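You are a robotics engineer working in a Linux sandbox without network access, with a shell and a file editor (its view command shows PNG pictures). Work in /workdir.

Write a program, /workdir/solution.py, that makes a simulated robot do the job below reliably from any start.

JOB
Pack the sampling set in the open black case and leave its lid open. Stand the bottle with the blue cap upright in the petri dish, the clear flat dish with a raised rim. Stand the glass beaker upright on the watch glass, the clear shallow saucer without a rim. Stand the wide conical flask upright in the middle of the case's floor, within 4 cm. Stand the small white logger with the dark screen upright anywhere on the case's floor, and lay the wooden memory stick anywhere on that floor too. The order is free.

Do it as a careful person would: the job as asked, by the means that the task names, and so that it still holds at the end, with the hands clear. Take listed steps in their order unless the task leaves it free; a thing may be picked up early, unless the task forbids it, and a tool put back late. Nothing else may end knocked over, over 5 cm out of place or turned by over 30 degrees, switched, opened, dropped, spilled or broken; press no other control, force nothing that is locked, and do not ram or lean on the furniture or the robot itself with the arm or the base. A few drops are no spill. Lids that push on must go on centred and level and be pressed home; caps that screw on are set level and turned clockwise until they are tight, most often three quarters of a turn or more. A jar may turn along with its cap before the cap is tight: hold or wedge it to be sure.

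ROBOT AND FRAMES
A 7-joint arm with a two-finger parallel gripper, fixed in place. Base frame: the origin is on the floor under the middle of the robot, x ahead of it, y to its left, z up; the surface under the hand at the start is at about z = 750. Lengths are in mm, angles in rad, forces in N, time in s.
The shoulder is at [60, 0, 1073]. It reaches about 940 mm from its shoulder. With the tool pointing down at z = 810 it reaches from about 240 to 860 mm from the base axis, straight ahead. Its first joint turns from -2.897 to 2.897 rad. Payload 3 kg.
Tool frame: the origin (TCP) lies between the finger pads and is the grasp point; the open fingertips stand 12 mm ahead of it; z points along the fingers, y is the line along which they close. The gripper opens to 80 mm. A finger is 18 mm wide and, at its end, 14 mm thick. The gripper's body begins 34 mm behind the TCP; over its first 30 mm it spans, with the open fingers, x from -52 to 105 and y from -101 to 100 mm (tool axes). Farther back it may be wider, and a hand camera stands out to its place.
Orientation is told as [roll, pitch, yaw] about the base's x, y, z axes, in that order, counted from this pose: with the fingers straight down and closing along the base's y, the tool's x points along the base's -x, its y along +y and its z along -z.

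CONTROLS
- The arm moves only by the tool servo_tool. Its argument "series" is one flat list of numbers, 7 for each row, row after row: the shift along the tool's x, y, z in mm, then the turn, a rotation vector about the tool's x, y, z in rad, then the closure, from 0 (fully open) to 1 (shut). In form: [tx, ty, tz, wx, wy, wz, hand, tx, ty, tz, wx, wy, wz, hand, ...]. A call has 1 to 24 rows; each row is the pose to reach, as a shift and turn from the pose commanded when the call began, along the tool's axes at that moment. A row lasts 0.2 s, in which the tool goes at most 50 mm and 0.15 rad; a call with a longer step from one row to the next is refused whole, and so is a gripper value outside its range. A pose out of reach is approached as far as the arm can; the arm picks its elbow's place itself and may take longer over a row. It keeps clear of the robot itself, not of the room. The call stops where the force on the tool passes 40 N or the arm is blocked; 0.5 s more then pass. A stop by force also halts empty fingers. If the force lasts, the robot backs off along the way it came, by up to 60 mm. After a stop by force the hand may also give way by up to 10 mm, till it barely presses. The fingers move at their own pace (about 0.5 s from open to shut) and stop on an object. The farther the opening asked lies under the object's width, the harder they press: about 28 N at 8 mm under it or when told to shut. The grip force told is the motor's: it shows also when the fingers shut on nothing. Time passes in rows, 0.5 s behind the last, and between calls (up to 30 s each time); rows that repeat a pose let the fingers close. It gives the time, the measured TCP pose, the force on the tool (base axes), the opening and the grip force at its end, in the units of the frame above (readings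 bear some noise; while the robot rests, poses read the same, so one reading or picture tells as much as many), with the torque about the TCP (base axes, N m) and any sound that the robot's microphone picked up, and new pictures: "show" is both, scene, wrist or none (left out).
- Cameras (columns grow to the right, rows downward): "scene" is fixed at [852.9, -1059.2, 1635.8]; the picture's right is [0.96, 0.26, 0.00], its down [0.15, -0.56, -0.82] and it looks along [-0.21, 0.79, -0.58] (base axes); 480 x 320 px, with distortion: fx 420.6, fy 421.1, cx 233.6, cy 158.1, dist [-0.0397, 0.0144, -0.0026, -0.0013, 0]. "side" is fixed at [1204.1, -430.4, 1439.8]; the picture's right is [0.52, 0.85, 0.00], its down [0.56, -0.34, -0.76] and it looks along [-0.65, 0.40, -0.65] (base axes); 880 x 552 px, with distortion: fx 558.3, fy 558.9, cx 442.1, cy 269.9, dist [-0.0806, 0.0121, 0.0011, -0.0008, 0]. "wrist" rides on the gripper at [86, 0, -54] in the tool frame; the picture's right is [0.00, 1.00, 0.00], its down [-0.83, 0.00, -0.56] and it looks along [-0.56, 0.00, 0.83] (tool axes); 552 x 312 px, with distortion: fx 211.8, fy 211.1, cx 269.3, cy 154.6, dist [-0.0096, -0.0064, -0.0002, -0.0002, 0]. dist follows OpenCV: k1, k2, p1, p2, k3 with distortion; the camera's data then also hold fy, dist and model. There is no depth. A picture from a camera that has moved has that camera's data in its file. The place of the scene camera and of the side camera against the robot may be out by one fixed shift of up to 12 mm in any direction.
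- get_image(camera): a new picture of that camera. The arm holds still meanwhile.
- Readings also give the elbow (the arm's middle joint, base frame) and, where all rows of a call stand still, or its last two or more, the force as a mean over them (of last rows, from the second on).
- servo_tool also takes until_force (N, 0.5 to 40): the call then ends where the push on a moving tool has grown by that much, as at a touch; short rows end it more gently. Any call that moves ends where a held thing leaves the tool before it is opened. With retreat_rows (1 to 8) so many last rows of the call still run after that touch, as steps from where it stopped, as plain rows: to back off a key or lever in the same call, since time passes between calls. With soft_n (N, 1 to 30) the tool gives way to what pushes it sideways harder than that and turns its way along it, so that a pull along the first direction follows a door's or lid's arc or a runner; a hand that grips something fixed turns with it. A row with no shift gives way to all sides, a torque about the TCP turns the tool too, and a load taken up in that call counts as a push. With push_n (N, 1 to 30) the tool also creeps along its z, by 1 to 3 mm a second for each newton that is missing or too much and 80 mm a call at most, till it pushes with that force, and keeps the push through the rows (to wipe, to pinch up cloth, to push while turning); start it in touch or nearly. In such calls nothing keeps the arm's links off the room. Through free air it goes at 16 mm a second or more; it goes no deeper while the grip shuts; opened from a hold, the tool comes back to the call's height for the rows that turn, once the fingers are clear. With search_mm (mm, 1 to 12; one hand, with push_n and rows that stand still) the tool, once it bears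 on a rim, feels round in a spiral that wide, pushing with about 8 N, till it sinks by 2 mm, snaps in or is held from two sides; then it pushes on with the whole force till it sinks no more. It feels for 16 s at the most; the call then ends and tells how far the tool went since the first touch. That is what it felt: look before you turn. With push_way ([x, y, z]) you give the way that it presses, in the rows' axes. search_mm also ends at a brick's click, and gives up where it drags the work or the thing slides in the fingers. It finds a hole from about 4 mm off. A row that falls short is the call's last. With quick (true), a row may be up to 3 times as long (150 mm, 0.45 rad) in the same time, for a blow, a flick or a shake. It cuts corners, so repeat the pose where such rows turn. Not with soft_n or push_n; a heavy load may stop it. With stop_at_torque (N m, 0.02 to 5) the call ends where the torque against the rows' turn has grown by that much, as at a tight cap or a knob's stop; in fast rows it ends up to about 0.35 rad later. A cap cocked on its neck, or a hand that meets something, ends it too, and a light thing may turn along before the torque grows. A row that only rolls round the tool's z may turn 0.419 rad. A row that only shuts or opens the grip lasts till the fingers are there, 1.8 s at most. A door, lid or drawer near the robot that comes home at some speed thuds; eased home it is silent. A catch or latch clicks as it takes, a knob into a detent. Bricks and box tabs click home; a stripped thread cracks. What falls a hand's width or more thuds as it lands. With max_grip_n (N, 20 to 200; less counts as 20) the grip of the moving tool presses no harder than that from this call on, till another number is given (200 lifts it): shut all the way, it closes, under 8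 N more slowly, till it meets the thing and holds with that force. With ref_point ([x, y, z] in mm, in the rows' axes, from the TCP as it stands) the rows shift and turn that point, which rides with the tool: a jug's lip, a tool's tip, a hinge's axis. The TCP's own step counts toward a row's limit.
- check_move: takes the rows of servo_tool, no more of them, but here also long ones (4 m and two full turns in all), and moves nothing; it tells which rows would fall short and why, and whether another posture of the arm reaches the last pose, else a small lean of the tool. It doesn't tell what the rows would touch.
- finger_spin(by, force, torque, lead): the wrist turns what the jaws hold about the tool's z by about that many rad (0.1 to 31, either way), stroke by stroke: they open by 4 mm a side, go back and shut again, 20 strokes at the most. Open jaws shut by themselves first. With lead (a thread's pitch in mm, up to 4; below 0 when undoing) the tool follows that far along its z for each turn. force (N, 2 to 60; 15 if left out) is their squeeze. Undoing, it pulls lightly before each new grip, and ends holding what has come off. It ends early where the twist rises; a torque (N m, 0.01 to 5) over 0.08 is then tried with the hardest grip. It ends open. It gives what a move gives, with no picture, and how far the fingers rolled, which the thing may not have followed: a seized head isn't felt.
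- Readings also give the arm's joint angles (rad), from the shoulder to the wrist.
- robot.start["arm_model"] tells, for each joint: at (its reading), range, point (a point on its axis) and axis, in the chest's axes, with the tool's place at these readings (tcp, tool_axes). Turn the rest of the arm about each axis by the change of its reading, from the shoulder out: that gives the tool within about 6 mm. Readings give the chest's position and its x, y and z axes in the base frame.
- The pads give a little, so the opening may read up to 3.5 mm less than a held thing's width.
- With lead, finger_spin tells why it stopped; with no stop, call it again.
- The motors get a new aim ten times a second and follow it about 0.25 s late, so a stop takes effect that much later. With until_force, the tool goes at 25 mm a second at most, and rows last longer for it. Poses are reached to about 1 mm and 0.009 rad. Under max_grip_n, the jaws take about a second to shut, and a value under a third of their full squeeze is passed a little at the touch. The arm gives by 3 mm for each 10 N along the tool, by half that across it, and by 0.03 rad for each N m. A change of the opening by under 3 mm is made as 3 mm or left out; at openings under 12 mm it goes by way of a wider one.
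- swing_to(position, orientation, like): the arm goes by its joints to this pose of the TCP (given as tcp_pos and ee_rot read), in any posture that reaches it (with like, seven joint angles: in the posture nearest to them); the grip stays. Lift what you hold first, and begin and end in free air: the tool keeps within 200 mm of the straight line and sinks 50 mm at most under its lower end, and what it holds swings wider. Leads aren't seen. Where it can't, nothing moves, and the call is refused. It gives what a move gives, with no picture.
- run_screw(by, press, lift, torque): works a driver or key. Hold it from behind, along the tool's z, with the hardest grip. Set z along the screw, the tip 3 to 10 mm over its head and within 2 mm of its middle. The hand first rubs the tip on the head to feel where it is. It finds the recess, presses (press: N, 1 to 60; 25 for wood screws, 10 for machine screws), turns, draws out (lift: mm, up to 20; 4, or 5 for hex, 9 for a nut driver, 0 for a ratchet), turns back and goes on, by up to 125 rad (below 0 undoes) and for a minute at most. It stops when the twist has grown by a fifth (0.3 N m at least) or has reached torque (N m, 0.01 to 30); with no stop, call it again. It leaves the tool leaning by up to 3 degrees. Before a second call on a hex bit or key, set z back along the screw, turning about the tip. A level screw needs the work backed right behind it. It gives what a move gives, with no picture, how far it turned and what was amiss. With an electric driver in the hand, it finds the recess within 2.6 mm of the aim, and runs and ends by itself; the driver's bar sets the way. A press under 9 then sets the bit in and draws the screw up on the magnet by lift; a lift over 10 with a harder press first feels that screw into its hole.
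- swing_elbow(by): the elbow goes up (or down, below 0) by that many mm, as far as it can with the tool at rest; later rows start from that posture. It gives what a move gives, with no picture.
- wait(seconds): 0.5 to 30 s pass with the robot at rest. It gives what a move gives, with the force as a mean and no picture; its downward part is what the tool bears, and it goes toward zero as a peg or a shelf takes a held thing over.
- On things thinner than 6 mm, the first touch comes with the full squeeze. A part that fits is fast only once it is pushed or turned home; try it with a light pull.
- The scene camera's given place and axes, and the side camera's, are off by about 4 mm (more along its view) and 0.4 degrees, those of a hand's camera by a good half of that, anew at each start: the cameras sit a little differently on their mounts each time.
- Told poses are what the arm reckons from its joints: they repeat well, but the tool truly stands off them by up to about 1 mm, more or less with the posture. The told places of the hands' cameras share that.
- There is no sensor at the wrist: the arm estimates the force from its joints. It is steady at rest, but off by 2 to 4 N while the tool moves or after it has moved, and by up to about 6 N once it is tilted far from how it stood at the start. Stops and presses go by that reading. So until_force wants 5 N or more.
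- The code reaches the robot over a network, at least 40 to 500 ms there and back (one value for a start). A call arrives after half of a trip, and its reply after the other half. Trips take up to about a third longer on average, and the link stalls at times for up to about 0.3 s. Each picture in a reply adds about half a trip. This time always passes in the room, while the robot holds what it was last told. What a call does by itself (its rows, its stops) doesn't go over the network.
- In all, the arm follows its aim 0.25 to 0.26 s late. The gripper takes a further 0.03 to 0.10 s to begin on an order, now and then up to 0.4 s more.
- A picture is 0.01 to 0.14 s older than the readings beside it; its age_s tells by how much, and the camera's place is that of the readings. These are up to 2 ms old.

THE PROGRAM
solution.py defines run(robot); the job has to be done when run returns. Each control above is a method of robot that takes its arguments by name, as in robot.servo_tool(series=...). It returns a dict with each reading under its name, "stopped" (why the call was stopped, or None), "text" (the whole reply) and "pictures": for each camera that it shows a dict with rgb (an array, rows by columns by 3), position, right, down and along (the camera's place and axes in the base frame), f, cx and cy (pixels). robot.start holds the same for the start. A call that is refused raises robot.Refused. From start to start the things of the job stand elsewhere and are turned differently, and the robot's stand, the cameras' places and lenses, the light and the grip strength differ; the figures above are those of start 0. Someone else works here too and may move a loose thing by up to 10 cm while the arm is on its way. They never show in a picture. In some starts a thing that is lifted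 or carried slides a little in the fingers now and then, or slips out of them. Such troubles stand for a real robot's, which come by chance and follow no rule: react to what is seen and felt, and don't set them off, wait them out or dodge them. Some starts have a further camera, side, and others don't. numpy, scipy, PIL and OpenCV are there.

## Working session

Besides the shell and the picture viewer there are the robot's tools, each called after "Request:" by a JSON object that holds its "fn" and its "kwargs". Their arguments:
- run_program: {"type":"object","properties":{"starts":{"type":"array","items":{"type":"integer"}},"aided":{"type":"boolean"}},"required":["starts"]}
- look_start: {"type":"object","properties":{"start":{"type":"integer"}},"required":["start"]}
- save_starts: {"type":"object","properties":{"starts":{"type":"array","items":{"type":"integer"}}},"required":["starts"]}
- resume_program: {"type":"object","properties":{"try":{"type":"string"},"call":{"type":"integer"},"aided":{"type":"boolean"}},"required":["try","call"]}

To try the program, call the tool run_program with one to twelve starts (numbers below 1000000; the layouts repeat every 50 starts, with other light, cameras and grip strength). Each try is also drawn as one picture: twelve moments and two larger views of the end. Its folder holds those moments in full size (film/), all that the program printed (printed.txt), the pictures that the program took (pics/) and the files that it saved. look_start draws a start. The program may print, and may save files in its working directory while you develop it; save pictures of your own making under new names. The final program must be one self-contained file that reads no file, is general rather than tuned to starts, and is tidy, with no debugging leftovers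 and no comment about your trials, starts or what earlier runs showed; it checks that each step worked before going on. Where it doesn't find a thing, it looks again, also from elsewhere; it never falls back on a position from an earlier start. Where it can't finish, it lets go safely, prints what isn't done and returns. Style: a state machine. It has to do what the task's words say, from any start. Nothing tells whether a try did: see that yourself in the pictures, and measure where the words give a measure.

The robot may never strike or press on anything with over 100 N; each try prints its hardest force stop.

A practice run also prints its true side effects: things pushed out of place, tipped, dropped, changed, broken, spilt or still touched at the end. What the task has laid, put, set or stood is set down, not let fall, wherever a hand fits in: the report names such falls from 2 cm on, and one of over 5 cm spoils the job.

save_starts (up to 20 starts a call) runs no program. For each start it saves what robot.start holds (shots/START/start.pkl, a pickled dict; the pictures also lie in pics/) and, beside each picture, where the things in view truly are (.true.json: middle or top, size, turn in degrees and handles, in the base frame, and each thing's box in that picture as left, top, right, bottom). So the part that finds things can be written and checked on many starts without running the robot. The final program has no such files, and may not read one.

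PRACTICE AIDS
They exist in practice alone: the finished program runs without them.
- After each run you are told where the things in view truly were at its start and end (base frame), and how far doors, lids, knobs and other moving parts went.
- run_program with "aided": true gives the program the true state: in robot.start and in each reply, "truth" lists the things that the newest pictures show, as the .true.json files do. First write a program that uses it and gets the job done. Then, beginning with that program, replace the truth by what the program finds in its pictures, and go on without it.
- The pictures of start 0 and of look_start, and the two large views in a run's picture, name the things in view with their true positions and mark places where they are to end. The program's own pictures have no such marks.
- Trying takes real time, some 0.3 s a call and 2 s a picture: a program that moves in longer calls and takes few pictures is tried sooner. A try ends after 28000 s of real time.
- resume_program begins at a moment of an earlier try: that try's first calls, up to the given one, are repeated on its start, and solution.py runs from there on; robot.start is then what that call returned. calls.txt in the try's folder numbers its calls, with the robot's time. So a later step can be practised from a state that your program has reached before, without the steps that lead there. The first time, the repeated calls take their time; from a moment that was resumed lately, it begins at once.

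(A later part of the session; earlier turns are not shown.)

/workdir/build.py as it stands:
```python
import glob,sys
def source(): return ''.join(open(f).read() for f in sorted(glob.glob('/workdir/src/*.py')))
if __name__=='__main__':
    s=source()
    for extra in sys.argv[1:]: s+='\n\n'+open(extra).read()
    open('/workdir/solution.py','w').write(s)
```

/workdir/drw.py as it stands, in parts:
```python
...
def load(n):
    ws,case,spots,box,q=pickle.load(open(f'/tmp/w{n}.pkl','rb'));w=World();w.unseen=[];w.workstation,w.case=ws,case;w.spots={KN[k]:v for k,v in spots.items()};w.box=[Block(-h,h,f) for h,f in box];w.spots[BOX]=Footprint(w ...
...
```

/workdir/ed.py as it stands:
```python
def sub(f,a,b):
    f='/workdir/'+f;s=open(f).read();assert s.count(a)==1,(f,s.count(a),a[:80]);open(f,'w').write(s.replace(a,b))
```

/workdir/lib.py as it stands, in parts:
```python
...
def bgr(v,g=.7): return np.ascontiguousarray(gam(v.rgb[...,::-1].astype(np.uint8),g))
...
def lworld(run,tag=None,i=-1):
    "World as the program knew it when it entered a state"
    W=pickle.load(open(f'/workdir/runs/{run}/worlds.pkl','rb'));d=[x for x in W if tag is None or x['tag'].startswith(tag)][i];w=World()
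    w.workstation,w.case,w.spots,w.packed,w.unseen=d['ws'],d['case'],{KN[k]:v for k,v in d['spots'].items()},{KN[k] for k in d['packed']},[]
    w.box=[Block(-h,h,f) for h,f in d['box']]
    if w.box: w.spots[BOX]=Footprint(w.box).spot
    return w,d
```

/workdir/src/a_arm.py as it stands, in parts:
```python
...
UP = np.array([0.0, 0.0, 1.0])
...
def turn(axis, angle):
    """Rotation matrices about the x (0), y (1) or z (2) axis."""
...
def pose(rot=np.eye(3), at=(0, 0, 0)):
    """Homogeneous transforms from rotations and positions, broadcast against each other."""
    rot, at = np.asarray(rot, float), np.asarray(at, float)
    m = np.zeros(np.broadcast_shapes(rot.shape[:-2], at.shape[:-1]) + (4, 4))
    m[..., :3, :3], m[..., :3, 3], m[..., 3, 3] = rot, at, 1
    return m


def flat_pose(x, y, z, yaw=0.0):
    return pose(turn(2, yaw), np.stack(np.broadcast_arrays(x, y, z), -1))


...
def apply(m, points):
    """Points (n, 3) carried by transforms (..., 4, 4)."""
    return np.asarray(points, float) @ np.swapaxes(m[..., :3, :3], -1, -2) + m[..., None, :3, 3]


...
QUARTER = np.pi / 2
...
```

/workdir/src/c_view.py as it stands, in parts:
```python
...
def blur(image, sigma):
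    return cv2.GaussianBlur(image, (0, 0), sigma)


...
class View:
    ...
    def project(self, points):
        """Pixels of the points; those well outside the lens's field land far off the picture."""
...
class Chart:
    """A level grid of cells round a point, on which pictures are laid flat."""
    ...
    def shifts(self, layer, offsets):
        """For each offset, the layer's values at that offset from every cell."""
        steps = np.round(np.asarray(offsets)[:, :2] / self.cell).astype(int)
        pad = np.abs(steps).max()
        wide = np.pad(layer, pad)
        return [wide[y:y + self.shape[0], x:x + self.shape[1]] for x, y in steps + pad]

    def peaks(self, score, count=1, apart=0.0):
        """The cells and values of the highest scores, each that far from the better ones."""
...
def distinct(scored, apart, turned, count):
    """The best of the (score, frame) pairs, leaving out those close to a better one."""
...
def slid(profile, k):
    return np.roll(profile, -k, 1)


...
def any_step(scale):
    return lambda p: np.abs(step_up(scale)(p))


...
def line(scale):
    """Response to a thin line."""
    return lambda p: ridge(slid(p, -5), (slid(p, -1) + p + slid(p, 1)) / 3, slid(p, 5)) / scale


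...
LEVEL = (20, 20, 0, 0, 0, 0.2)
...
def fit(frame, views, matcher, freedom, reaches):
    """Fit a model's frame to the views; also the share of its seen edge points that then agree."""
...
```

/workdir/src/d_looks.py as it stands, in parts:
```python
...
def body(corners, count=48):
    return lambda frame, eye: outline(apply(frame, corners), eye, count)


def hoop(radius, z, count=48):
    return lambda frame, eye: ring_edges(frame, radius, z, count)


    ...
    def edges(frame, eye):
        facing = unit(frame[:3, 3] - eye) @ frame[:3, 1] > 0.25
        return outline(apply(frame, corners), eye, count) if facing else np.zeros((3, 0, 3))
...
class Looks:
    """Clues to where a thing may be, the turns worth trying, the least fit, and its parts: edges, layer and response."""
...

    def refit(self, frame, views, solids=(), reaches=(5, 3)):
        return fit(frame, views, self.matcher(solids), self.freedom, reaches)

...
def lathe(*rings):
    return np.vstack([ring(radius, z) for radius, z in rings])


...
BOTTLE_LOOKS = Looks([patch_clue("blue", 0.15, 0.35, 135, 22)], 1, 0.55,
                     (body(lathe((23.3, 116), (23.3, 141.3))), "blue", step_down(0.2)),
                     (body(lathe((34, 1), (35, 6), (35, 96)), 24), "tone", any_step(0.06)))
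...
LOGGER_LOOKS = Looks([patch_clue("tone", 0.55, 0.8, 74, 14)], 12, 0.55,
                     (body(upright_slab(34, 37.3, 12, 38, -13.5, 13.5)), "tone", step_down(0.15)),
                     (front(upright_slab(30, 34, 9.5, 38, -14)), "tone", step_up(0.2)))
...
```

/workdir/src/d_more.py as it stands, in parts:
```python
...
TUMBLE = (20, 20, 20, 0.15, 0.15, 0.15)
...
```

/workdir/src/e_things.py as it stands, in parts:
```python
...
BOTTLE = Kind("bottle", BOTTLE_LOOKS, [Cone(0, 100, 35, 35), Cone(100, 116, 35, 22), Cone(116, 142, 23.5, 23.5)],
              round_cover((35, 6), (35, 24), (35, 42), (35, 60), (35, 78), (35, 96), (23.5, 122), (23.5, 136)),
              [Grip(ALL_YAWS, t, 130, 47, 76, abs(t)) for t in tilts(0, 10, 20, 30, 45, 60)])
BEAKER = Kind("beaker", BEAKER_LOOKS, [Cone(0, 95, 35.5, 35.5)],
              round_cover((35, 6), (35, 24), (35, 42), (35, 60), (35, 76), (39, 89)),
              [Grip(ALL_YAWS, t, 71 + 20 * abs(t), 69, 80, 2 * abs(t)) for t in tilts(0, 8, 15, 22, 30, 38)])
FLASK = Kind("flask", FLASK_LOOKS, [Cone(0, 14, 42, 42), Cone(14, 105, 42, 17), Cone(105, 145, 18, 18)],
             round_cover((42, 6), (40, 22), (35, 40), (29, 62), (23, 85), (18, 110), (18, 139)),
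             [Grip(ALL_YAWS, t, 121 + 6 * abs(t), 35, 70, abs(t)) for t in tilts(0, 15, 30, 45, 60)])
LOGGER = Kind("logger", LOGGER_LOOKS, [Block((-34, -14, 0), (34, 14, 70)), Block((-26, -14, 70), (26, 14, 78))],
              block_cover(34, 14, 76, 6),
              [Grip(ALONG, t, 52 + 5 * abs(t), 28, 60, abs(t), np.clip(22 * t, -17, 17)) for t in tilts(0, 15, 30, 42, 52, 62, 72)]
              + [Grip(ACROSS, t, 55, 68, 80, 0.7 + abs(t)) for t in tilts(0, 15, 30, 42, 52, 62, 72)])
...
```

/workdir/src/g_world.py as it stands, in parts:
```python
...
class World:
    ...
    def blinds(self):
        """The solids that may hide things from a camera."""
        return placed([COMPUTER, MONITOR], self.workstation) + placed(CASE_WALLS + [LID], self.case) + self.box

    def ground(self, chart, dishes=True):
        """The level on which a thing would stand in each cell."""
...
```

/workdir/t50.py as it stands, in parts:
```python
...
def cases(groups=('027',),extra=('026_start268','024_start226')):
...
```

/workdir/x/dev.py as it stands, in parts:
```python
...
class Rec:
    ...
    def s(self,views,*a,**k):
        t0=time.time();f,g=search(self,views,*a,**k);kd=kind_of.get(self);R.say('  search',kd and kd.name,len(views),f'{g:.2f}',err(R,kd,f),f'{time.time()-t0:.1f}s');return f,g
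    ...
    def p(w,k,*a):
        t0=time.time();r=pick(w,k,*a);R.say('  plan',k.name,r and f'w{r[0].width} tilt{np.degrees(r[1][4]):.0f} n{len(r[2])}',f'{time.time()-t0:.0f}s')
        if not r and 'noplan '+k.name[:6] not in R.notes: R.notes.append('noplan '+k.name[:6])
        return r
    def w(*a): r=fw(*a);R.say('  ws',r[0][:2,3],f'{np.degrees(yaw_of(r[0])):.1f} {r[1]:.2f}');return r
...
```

View /workdir/v/a.png

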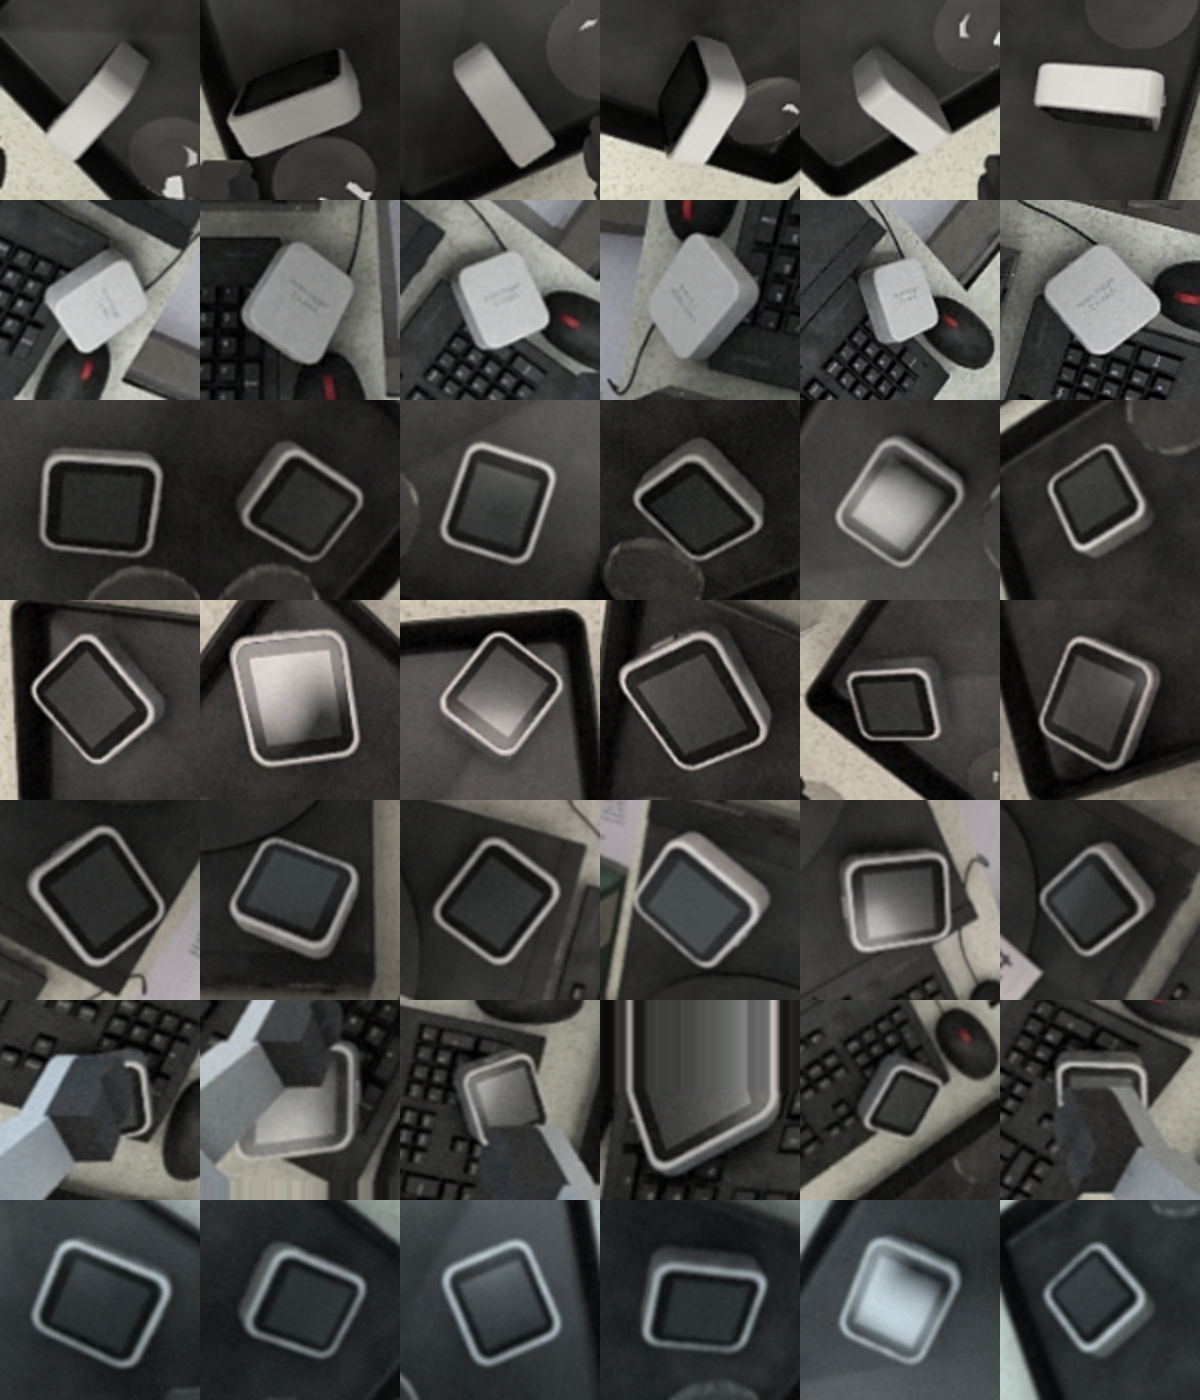

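View /workdir/v/b.png

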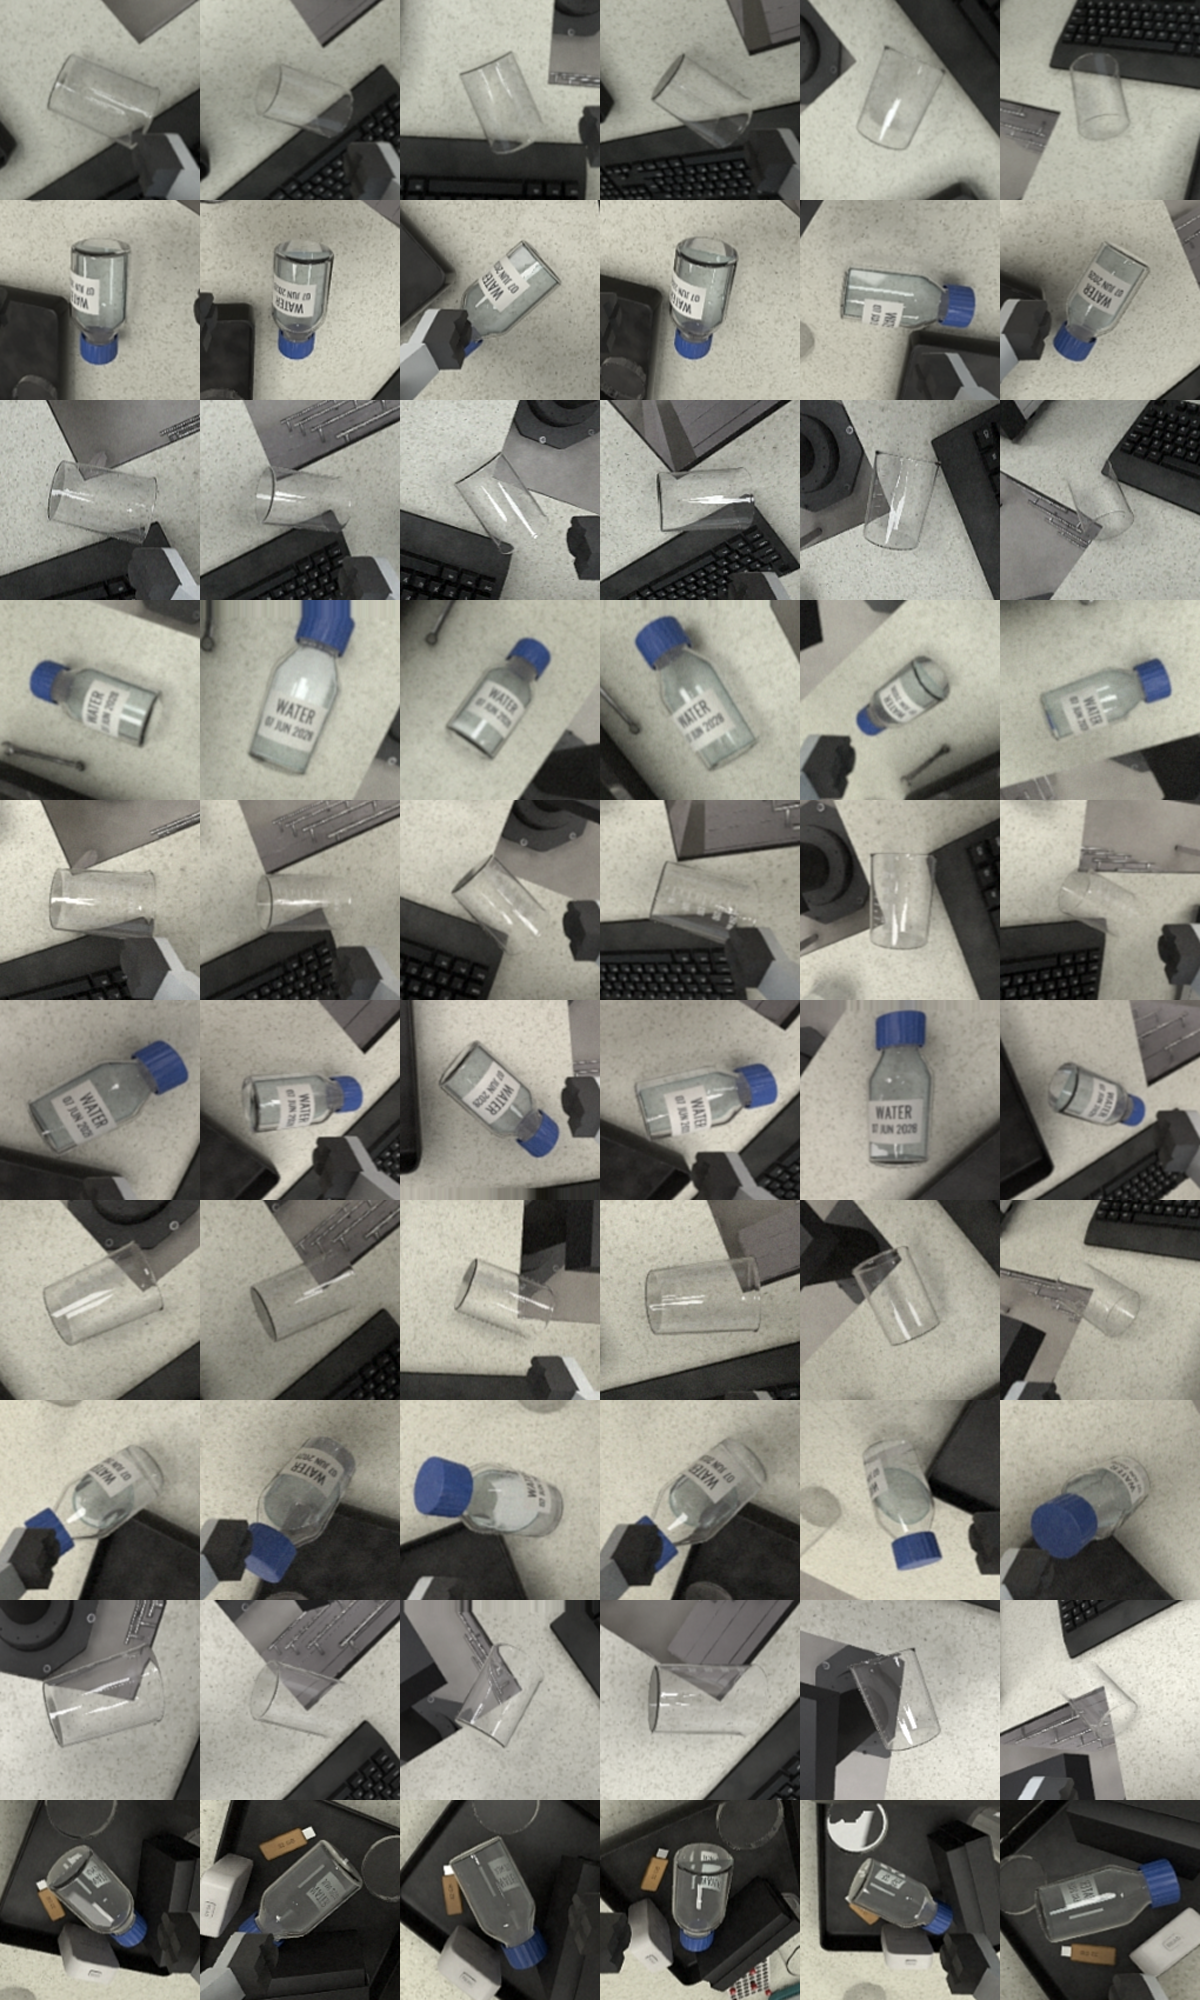

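View /workdir/v/c.png

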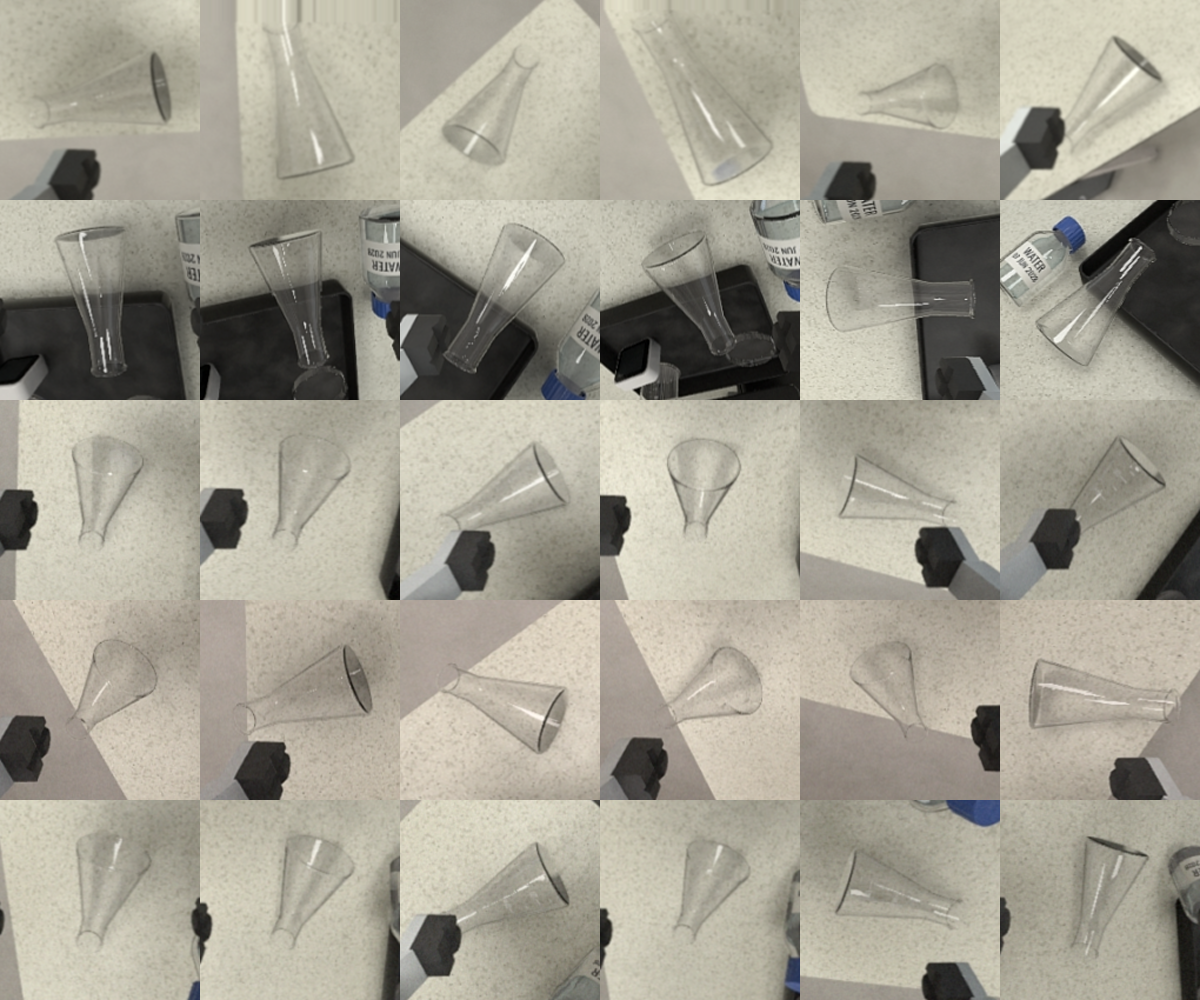

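```bash
cd /workdir && cat > src/e_toppled.py <<'E'


# ---------------------------------------------------------------- things that have toppled

def dark_line(scale):
    return lambda p: (np.minimum(slid(p, -5), slid(p, 5)) - p) / scale


def pitched(*degrees):
    return turn(1, np.radians(degrees))


# For each thing, the turns in which it may have come to rest, and the parts by which it is then told.
TOPPLED_LOOKS = {
    BOTTLE: (pitched(90, 45, 68, 110), Looks([], 2, 0.55, BOTTLE_LOOKS.parts[0], (
        body(lathe((34, 1), (35, 6), (35, 96), (21, 116))), "tone", any_step(0.08)))),
    BEAKER: (pitched(88.5, 70, 108), Looks([], 2, 0.5, (body(lathe((33.5, 0.5), (35.3, 93))), "tone", any_step(0.05)),
                                           (hoop(34.1, 93.3, 24), "tone", line(0.06)), (hoop(33, 1.5, 32), "tone", dark_line(0.1)))),
    FLASK: (pitched(99, 76, 120), Looks([], 2, 0.5, (body(lathe((41.5, 0), (41.2, 8.5), (19, 100))), "tone", any_step(0.04)),
                                        (hoop(16.2, 143, 24), "tone", line(0.05)), (hoop(40.5, 1.5, 32), "tone", line(0.06)))),
    LOGGER: ([turn(0, QUARTER), turn(0, -QUARTER), turn(1, QUARTER)],
             Looks([], 2, 0.6, (LOGGER_LOOKS.parts[0][0], "tone", any_step(0.1)), LOGGER_LOOKS.parts[1])),
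}


def resting(kind, rot):
    """The frame of a thing so turned that lies with its middle over the origin."""
    middle, lowest = rot @ (kind.height / 2 * UP), (kind.cover[:, :3] @ rot[2] - kind.cover[:, 3]).min()
    return pose(rot, (-middle[0], -middle[1], -lowest))


def edge_ways(views, chart, level, solids):
    """In each cell on that level, the way in which the pictures' edges run, as a complex number of twice its angle."""
    total, sights = 0, 0.5
    for view in views:
        flat, seen = chart.lay(view, view.tone, level, solids)
        dy, dx = np.gradient(flat)
        seen = cv2.erode(seen, np.ones((3, 3)))
        ways = blur(np.dstack([dy * dy - dx * dx, -2 * dx * dy, dx * dx + dy * dy]), 0.8)
        total, sights = total + seen * (ways[..., 0] + 1j * ways[..., 1]) / (ways[..., 2] + 2e-4), sights + seen
    return total / sights


def toppled_guesses(looks, lay, layers, chart, ground):
    """The level frames in which the outlines of a thing that lies that way run most like the layers' edges."""
    points, along = np.concatenate([shape(lay, 300 * UP) for shape, _, _ in looks.parts], 1)[:2]
    levels, found = np.clip(np.round(points[:, 2] / 8), 0, len(layers) - 1), []
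    for yaw in np.radians(np.arange(0, 360, 10)):
        turned, ways = points @ turn(2, yaw).T, ((along[:, 0] - 1j * along[:, 1]) * np.exp(-1j * yaw)) ** 2
        score = sum((votes * way).real for k in np.unique(levels)
                    for votes, way in zip(chart.shifts(layers[int(k)], turned[levels == k]), ways[levels == k]))
        found += [(value, flat_pose(*chart.xy[at], ground[at], yaw)) for at, value in chart.peaks(score, 3, 25)]
    return [frame for _, frame in distinct(found, 15, 0.3, 10)]


def search_toppled(kind, views, chart, ground, solids):
    """The thing's own frame where it best fits the views as toppled, and how well."""
    (rots, looks), fits = TOPPLED_LOOKS[kind], []
    layers = [edge_ways(views, chart, ground + z, solids) for z in range(0, 112, 8)]
    for rot in rots:
        lay = resting(kind, rot)
        matcher = looks.laid(lay).matcher(solids)
        level = [fit(guess, views, matcher, LEVEL, (7, 4, 3)) for guess in toppled_guesses(looks, lay, layers, chart, ground)]
        for agreed, frame in distinct([f[::-1] for f in level], 5, 0.1, 3):
            leaning, better = fit(frame, views, matcher, TUMBLE, (7, 5, 4, 3))
            fits += [(frame @ lay, agreed), (leaning @ lay, better - 0.05)]
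    return max(fits, key=lambda f: f[1])
E
cat > p1.py <<'E'
from ed import sub
sub('src/d_looks.py',"""    def refit(self, frame""","""    def laid(self, lay):
        \"\"\"These looks for a thing whose own frame lies that way in the frame that is fitted.\"\"\"
        return Looks([], 2, self.least, *[(lambda frame, eye, shape=shape: shape(frame @ lay, eye), *rest)
                                          for shape, *rest in self.parts])

    def refit(self, frame""")
E
python p1.py; cat > t51.py <<'E'
from lib import *
from t50 import cases
K={'bottle':BOTTLE,'beaker':BEAKER,'flask':FLASK,'logger':LOGGER}
try: C=pickle.load(open('/tmp/lying.pkl','rb'))
except: C=None
C=cases();ims=[]
for c in C:
    if len(sys.argv)>1 and c['k'] not in sys.argv[1]: continue
    kind=K[c['k']];w,d=lworld(c['run'],'relocate '+c['k'],-1);near=w.spots[kind];V=[s['view'] for s in c['S']];t=c['t'];o=f"{c['run'][9:]} {c['k']} t{t['tilt']} d{np.linalg.norm(near[:2]-t['centre'][:2]):.0f}"
    for n in (2,3,5):
        t0=time.time();chart=Chart(near,200,3);views=V[:n][-3:]
        f,g=search_toppled(kind,views,chart,w.ground(chart),w.blinds())
        mid=apply(f,[t['size'][2]/2*UP])[0]
        o+=f" | {g:.2f} e{(mid-t['centre']).round().astype(int)} t{np.degrees(np.arccos(f[2,2])):.0f} y{np.degrees(np.arctan2(f[1,2],f[0,2])):.0f}"
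        if n==3:
            v=views[-1];im=bgr(v,.9);im=cv2.resize(im,None,fx=2,fy=2);p=v.project(np.array([t['centre']]))[0]*2
            for (shape,_,_),col in zip(TOPPLED_LOOKS[kind][1].parts,((0,255,0),(0,0,255),(255,0,0))):
                for q in v.project(shape(f,v.eye)[0]): cv2.circle(im,tuple((q*2+.5).round().astype(int).tolist()),1,col,-1)
            ims.append(cv2.getRectSubPix(im,(300,300),tuple(map(float,p.clip(0,1000)))))
    print(o,f'{time.time()-t0:.1f}s',flush=True)
ims+=[ims[0]*0]*(-len(ims)%6);cv2.imwrite('v/a.png',np.vstack([np.hstack(ims[i:i+6]) for i in range(0,len(ims),6)]))
E
python t51.py
```

```text
10 flask t99 d109 | 0.53 e[0 0 2] t99 y149 | 0.56 e[0 0 2] t99 y150 | 0.54 e[-1  0 -1] t99 y150 2.3s
13 beaker t89 d78 | 0.49 e[-2 -2  5] t88 y119 | 0.55 e[-2 -1  4] t86 y119 | 0.53 e[-2 -1  3] t86 y120 2.3s
14 logger t90 d81 | 0.80 e[ 0 -1 -3] t87 y131 | 0.88 e[-1 -1  0] t90 y130 | 0.81 e[ 0 -1 -3] t92 y-50 1.8s
14 bottle t90 d95 | 0.53 e[-2 -1  0] t90 y30 | 0.52 e[-2 -1  0] t90 y31 | 0.54 e[ 0 -1  0] t90 y31 2.4s
14 flask t74 d69 | 0.55 e[ 0  0 -1] t72 y33 | 0.57 e[ 0  0 -2] t76 y33 | 0.59 e[ 0 -1 -2] t73 y33 2.3s
15 logger t101 d95 | 0.70 e[-1  0  0] t91 y-166 | 0.75 e[-1  1  0] t88 y15 | 0.78 e[ 0  0 -2] t85 y-166 1.9s
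15 beaker t89 d75 | 0.44 e[123  67  20] t92 y135 | 0.40 e[139  42  34] t67 y46 | 0.57 e[-1  0  2] t88 y99 2.6s
19 bottle t90 d108 | 0.47 e[ 2 -1  0] t90 y-136 | 0.53 e[ 1 -1 -7] t84 y-136 | 0.56 e[1 1 0] t90 y-135 2.8s
23 logger t90 d59 | 0.89 e[1 0 0] t90 y93 | 0.88 e[1 0 0] t90 y93 | 0.85 e[ 1 -1  0] t90 y92 1.9s
23 beaker t89 d83 | 0.29 e[130  82  37] t70 y-91 | 0.43 e[1 2 4] t88 y154 | 0.44 e[0 1 4] t88 y154 2.1s
23 flask t99 d109 | 0.57 e[ 1 -1  2] t99 y-8 | 0.59 e[0 0 2] t99 y-8 | 0.63 e[-1  0  2] t99 y-8 2.4s
3 logger t90 d98 | 0.89 e[0 0 0] t90 y1 | 0.85 e[0 0 0] t90 y-179 | 0.78 e[0 0 0] t90 y-178 1.9s
3 flask t99 d105 | 0.62 e[0 1 2] t99 y-106 | 0.61 e[0 1 2] t99 y-106 | 0.61 e[0 1 2] t99 y-106 2.5s
4 logger t90 d36 | 0.94 e[-1  3  0] t90 y114 | 0.84 e[-1  3  0] t90 y115 | 0.81 e[1 1 0] t90 y-65 1.9s
4 bottle t90 d119 | 0.51 e[ 0 -1  0] t90 y91 | 0.52 e[ 1  0 -3] t91 y90 | 0.49 e[ 0 -2  0] t90 y90 2.6s
8 logger t90 d198 | 0.59 e[-72 137  -8] t95 y-179 | 0.77 e[ 0  1 -2] t90 y-146 | 0.81 e[ 2 -2 -8] t93 y-147 1.8s
8 beaker t90 d85 | 0.49 e[-1 -1  2] t90 y164 | 0.46 e[-2 -1  2] t89 y164 | 0.45 e[-3 -2  5] t88 y163 2.4s
8 bottle t40 d65 | 0.62 e[0 1 1] t39 y-31 | 0.67 e[1 1 0] t40 y-31 | 0.69 e[ 1  0 -2] t41 y-32 2.6s
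8 flask t99 d89 | 0.58 e[-1  1  2] t99 y-20 | 0.58 e[-1  1  2] t99 y-20 | 0.53 e[0 0 2] t99 y-20 2.5s
9 logger t90 d57 | 0.87 e[1 0 0] t90 y-122 | 0.89 e[0 0 0] t90 y-122 | 0.92 e[0 0 0] t90 y58 1.8s
268 beaker t88 d114 | 0.47 e[ 2 -2  4] t88 y-61 | 0.49 e[ 1 -1  4] t88 y120 | 0.47 e[0 1 3] t83 y119 2.7s
226 bottle t90 d95 | 0.57 e[0 0 0] t90 y-61 | 0.59 e[0 0 0] t90 y-61 | 0.60 e[0 0 0] t90 y-61 2.7s
```

View /workdir/v/a.png

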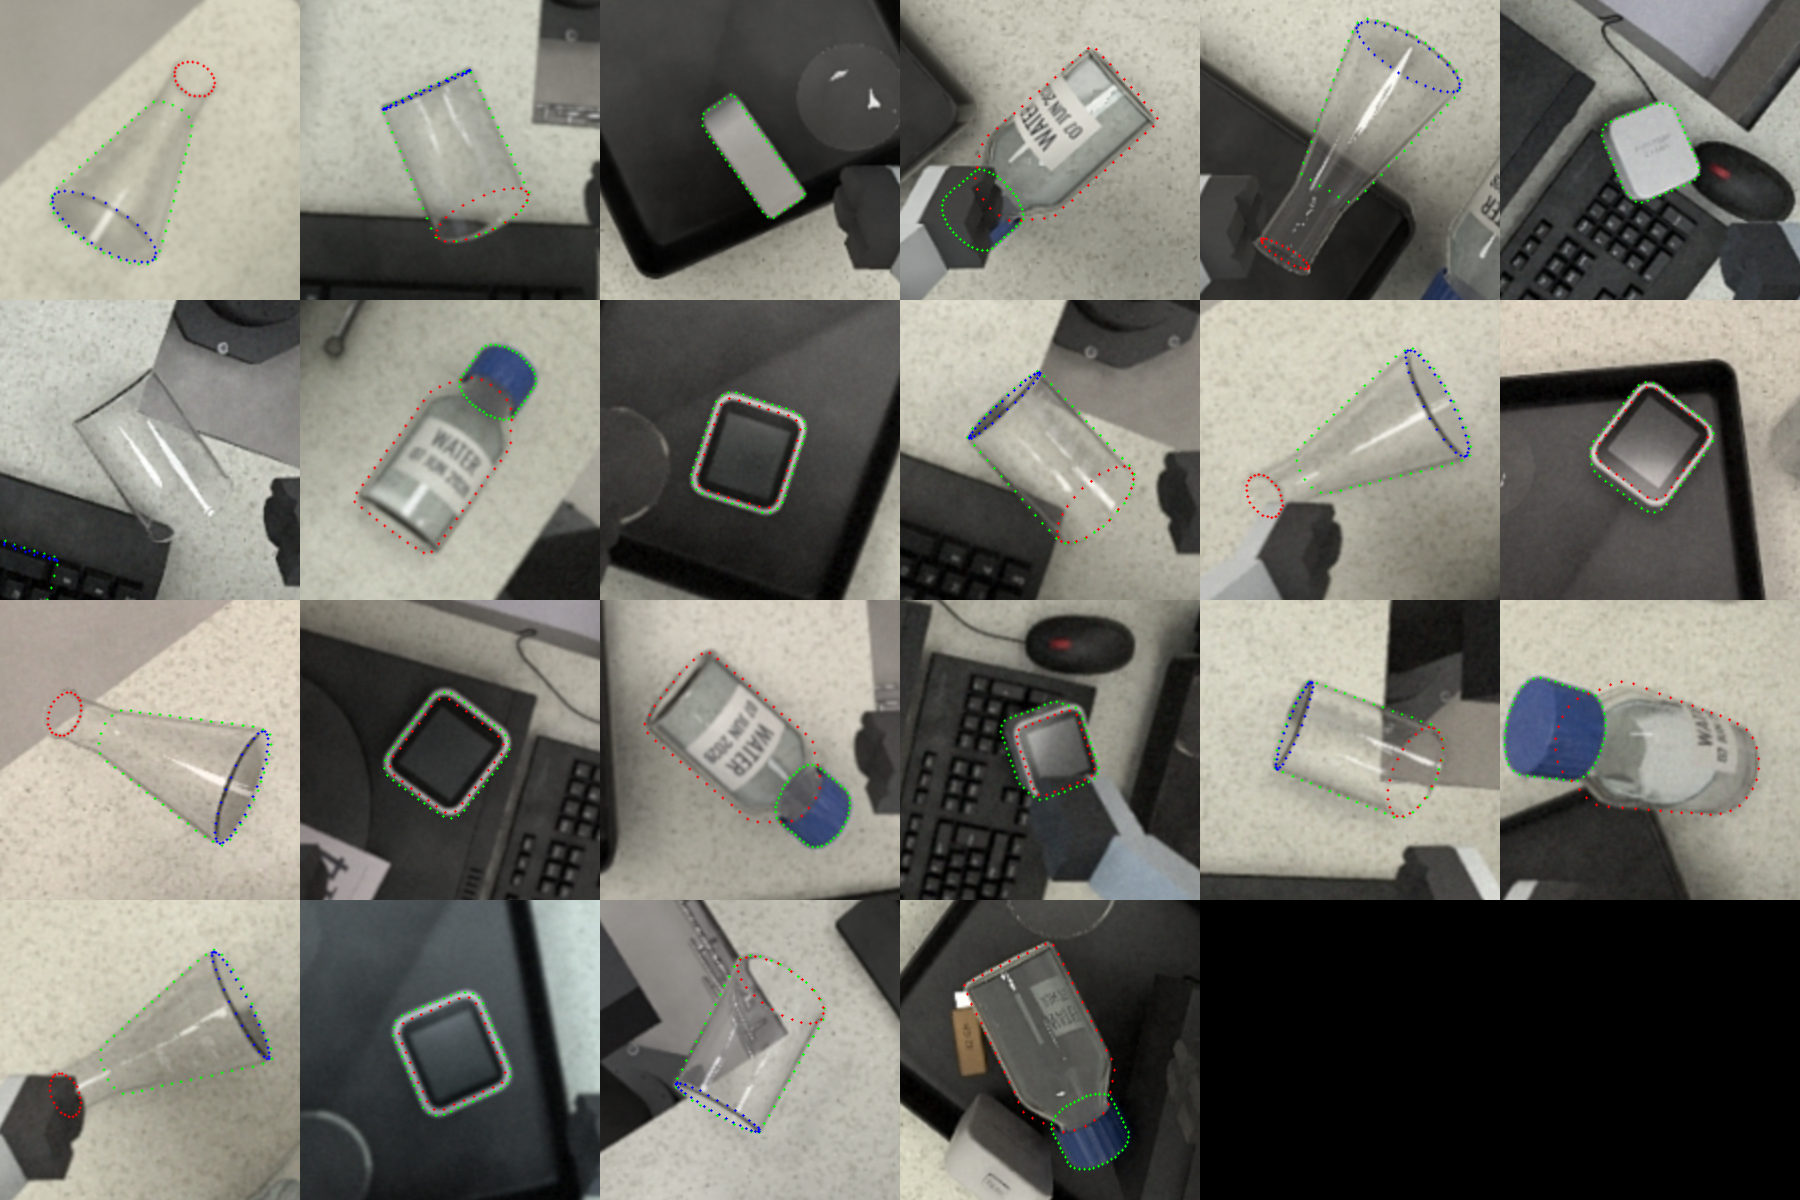

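```bash
cd /workdir && ls && wc -l src/*.py
```

```text
build.py
dbg.py
drift.py
drw.py
ed.py
lib.py
mont.py
p1.py
pics
runs
shots
slips.py
sm.sh
solution.py
src
start0
t1.py
t10.py
t11.py
t12.py
t13.py
t14.py
t15.py
t16.py
t17.py
t18.py
t19.py
t2.py
t20.py
t21.py
t22.py
t23.py
t24.py
t25.py
t26.py
t27.py
t28.py
t29.py
t3.py
t30.py
t31.py
t32.py
t33.py
t34.py
t35.py
t36.py
t37.py
t38.py
t39.py
t4.py
t40.py
t41.py
t42.py
t43.py
t44.py
t45.py
t46.py
t47.py
t48.py
t49.py
t5.py
t50.py
t51.py
t6.py
t7.py
t8.py
t9.py
tab.py
util.py
v
ws_scene,side,wrist.pkl
ws_scene,wrist.pkl
x
   198 src/a_arm.py
   134 src/b_shapes.py
   324 src/c_view.py
    68 src/d_find.py
   123 src/d_looks.py
    85 src/d_more.py
   105 src/e_things.py
    67 src/e_toppled.py
   179 src/f_plan.py
   205 src/g_world.py
   147 src/g_zroom.py
    78 src/h_robot.py
   176 src/i_scout.py
   295 src/j_job.py
  2184 total
```

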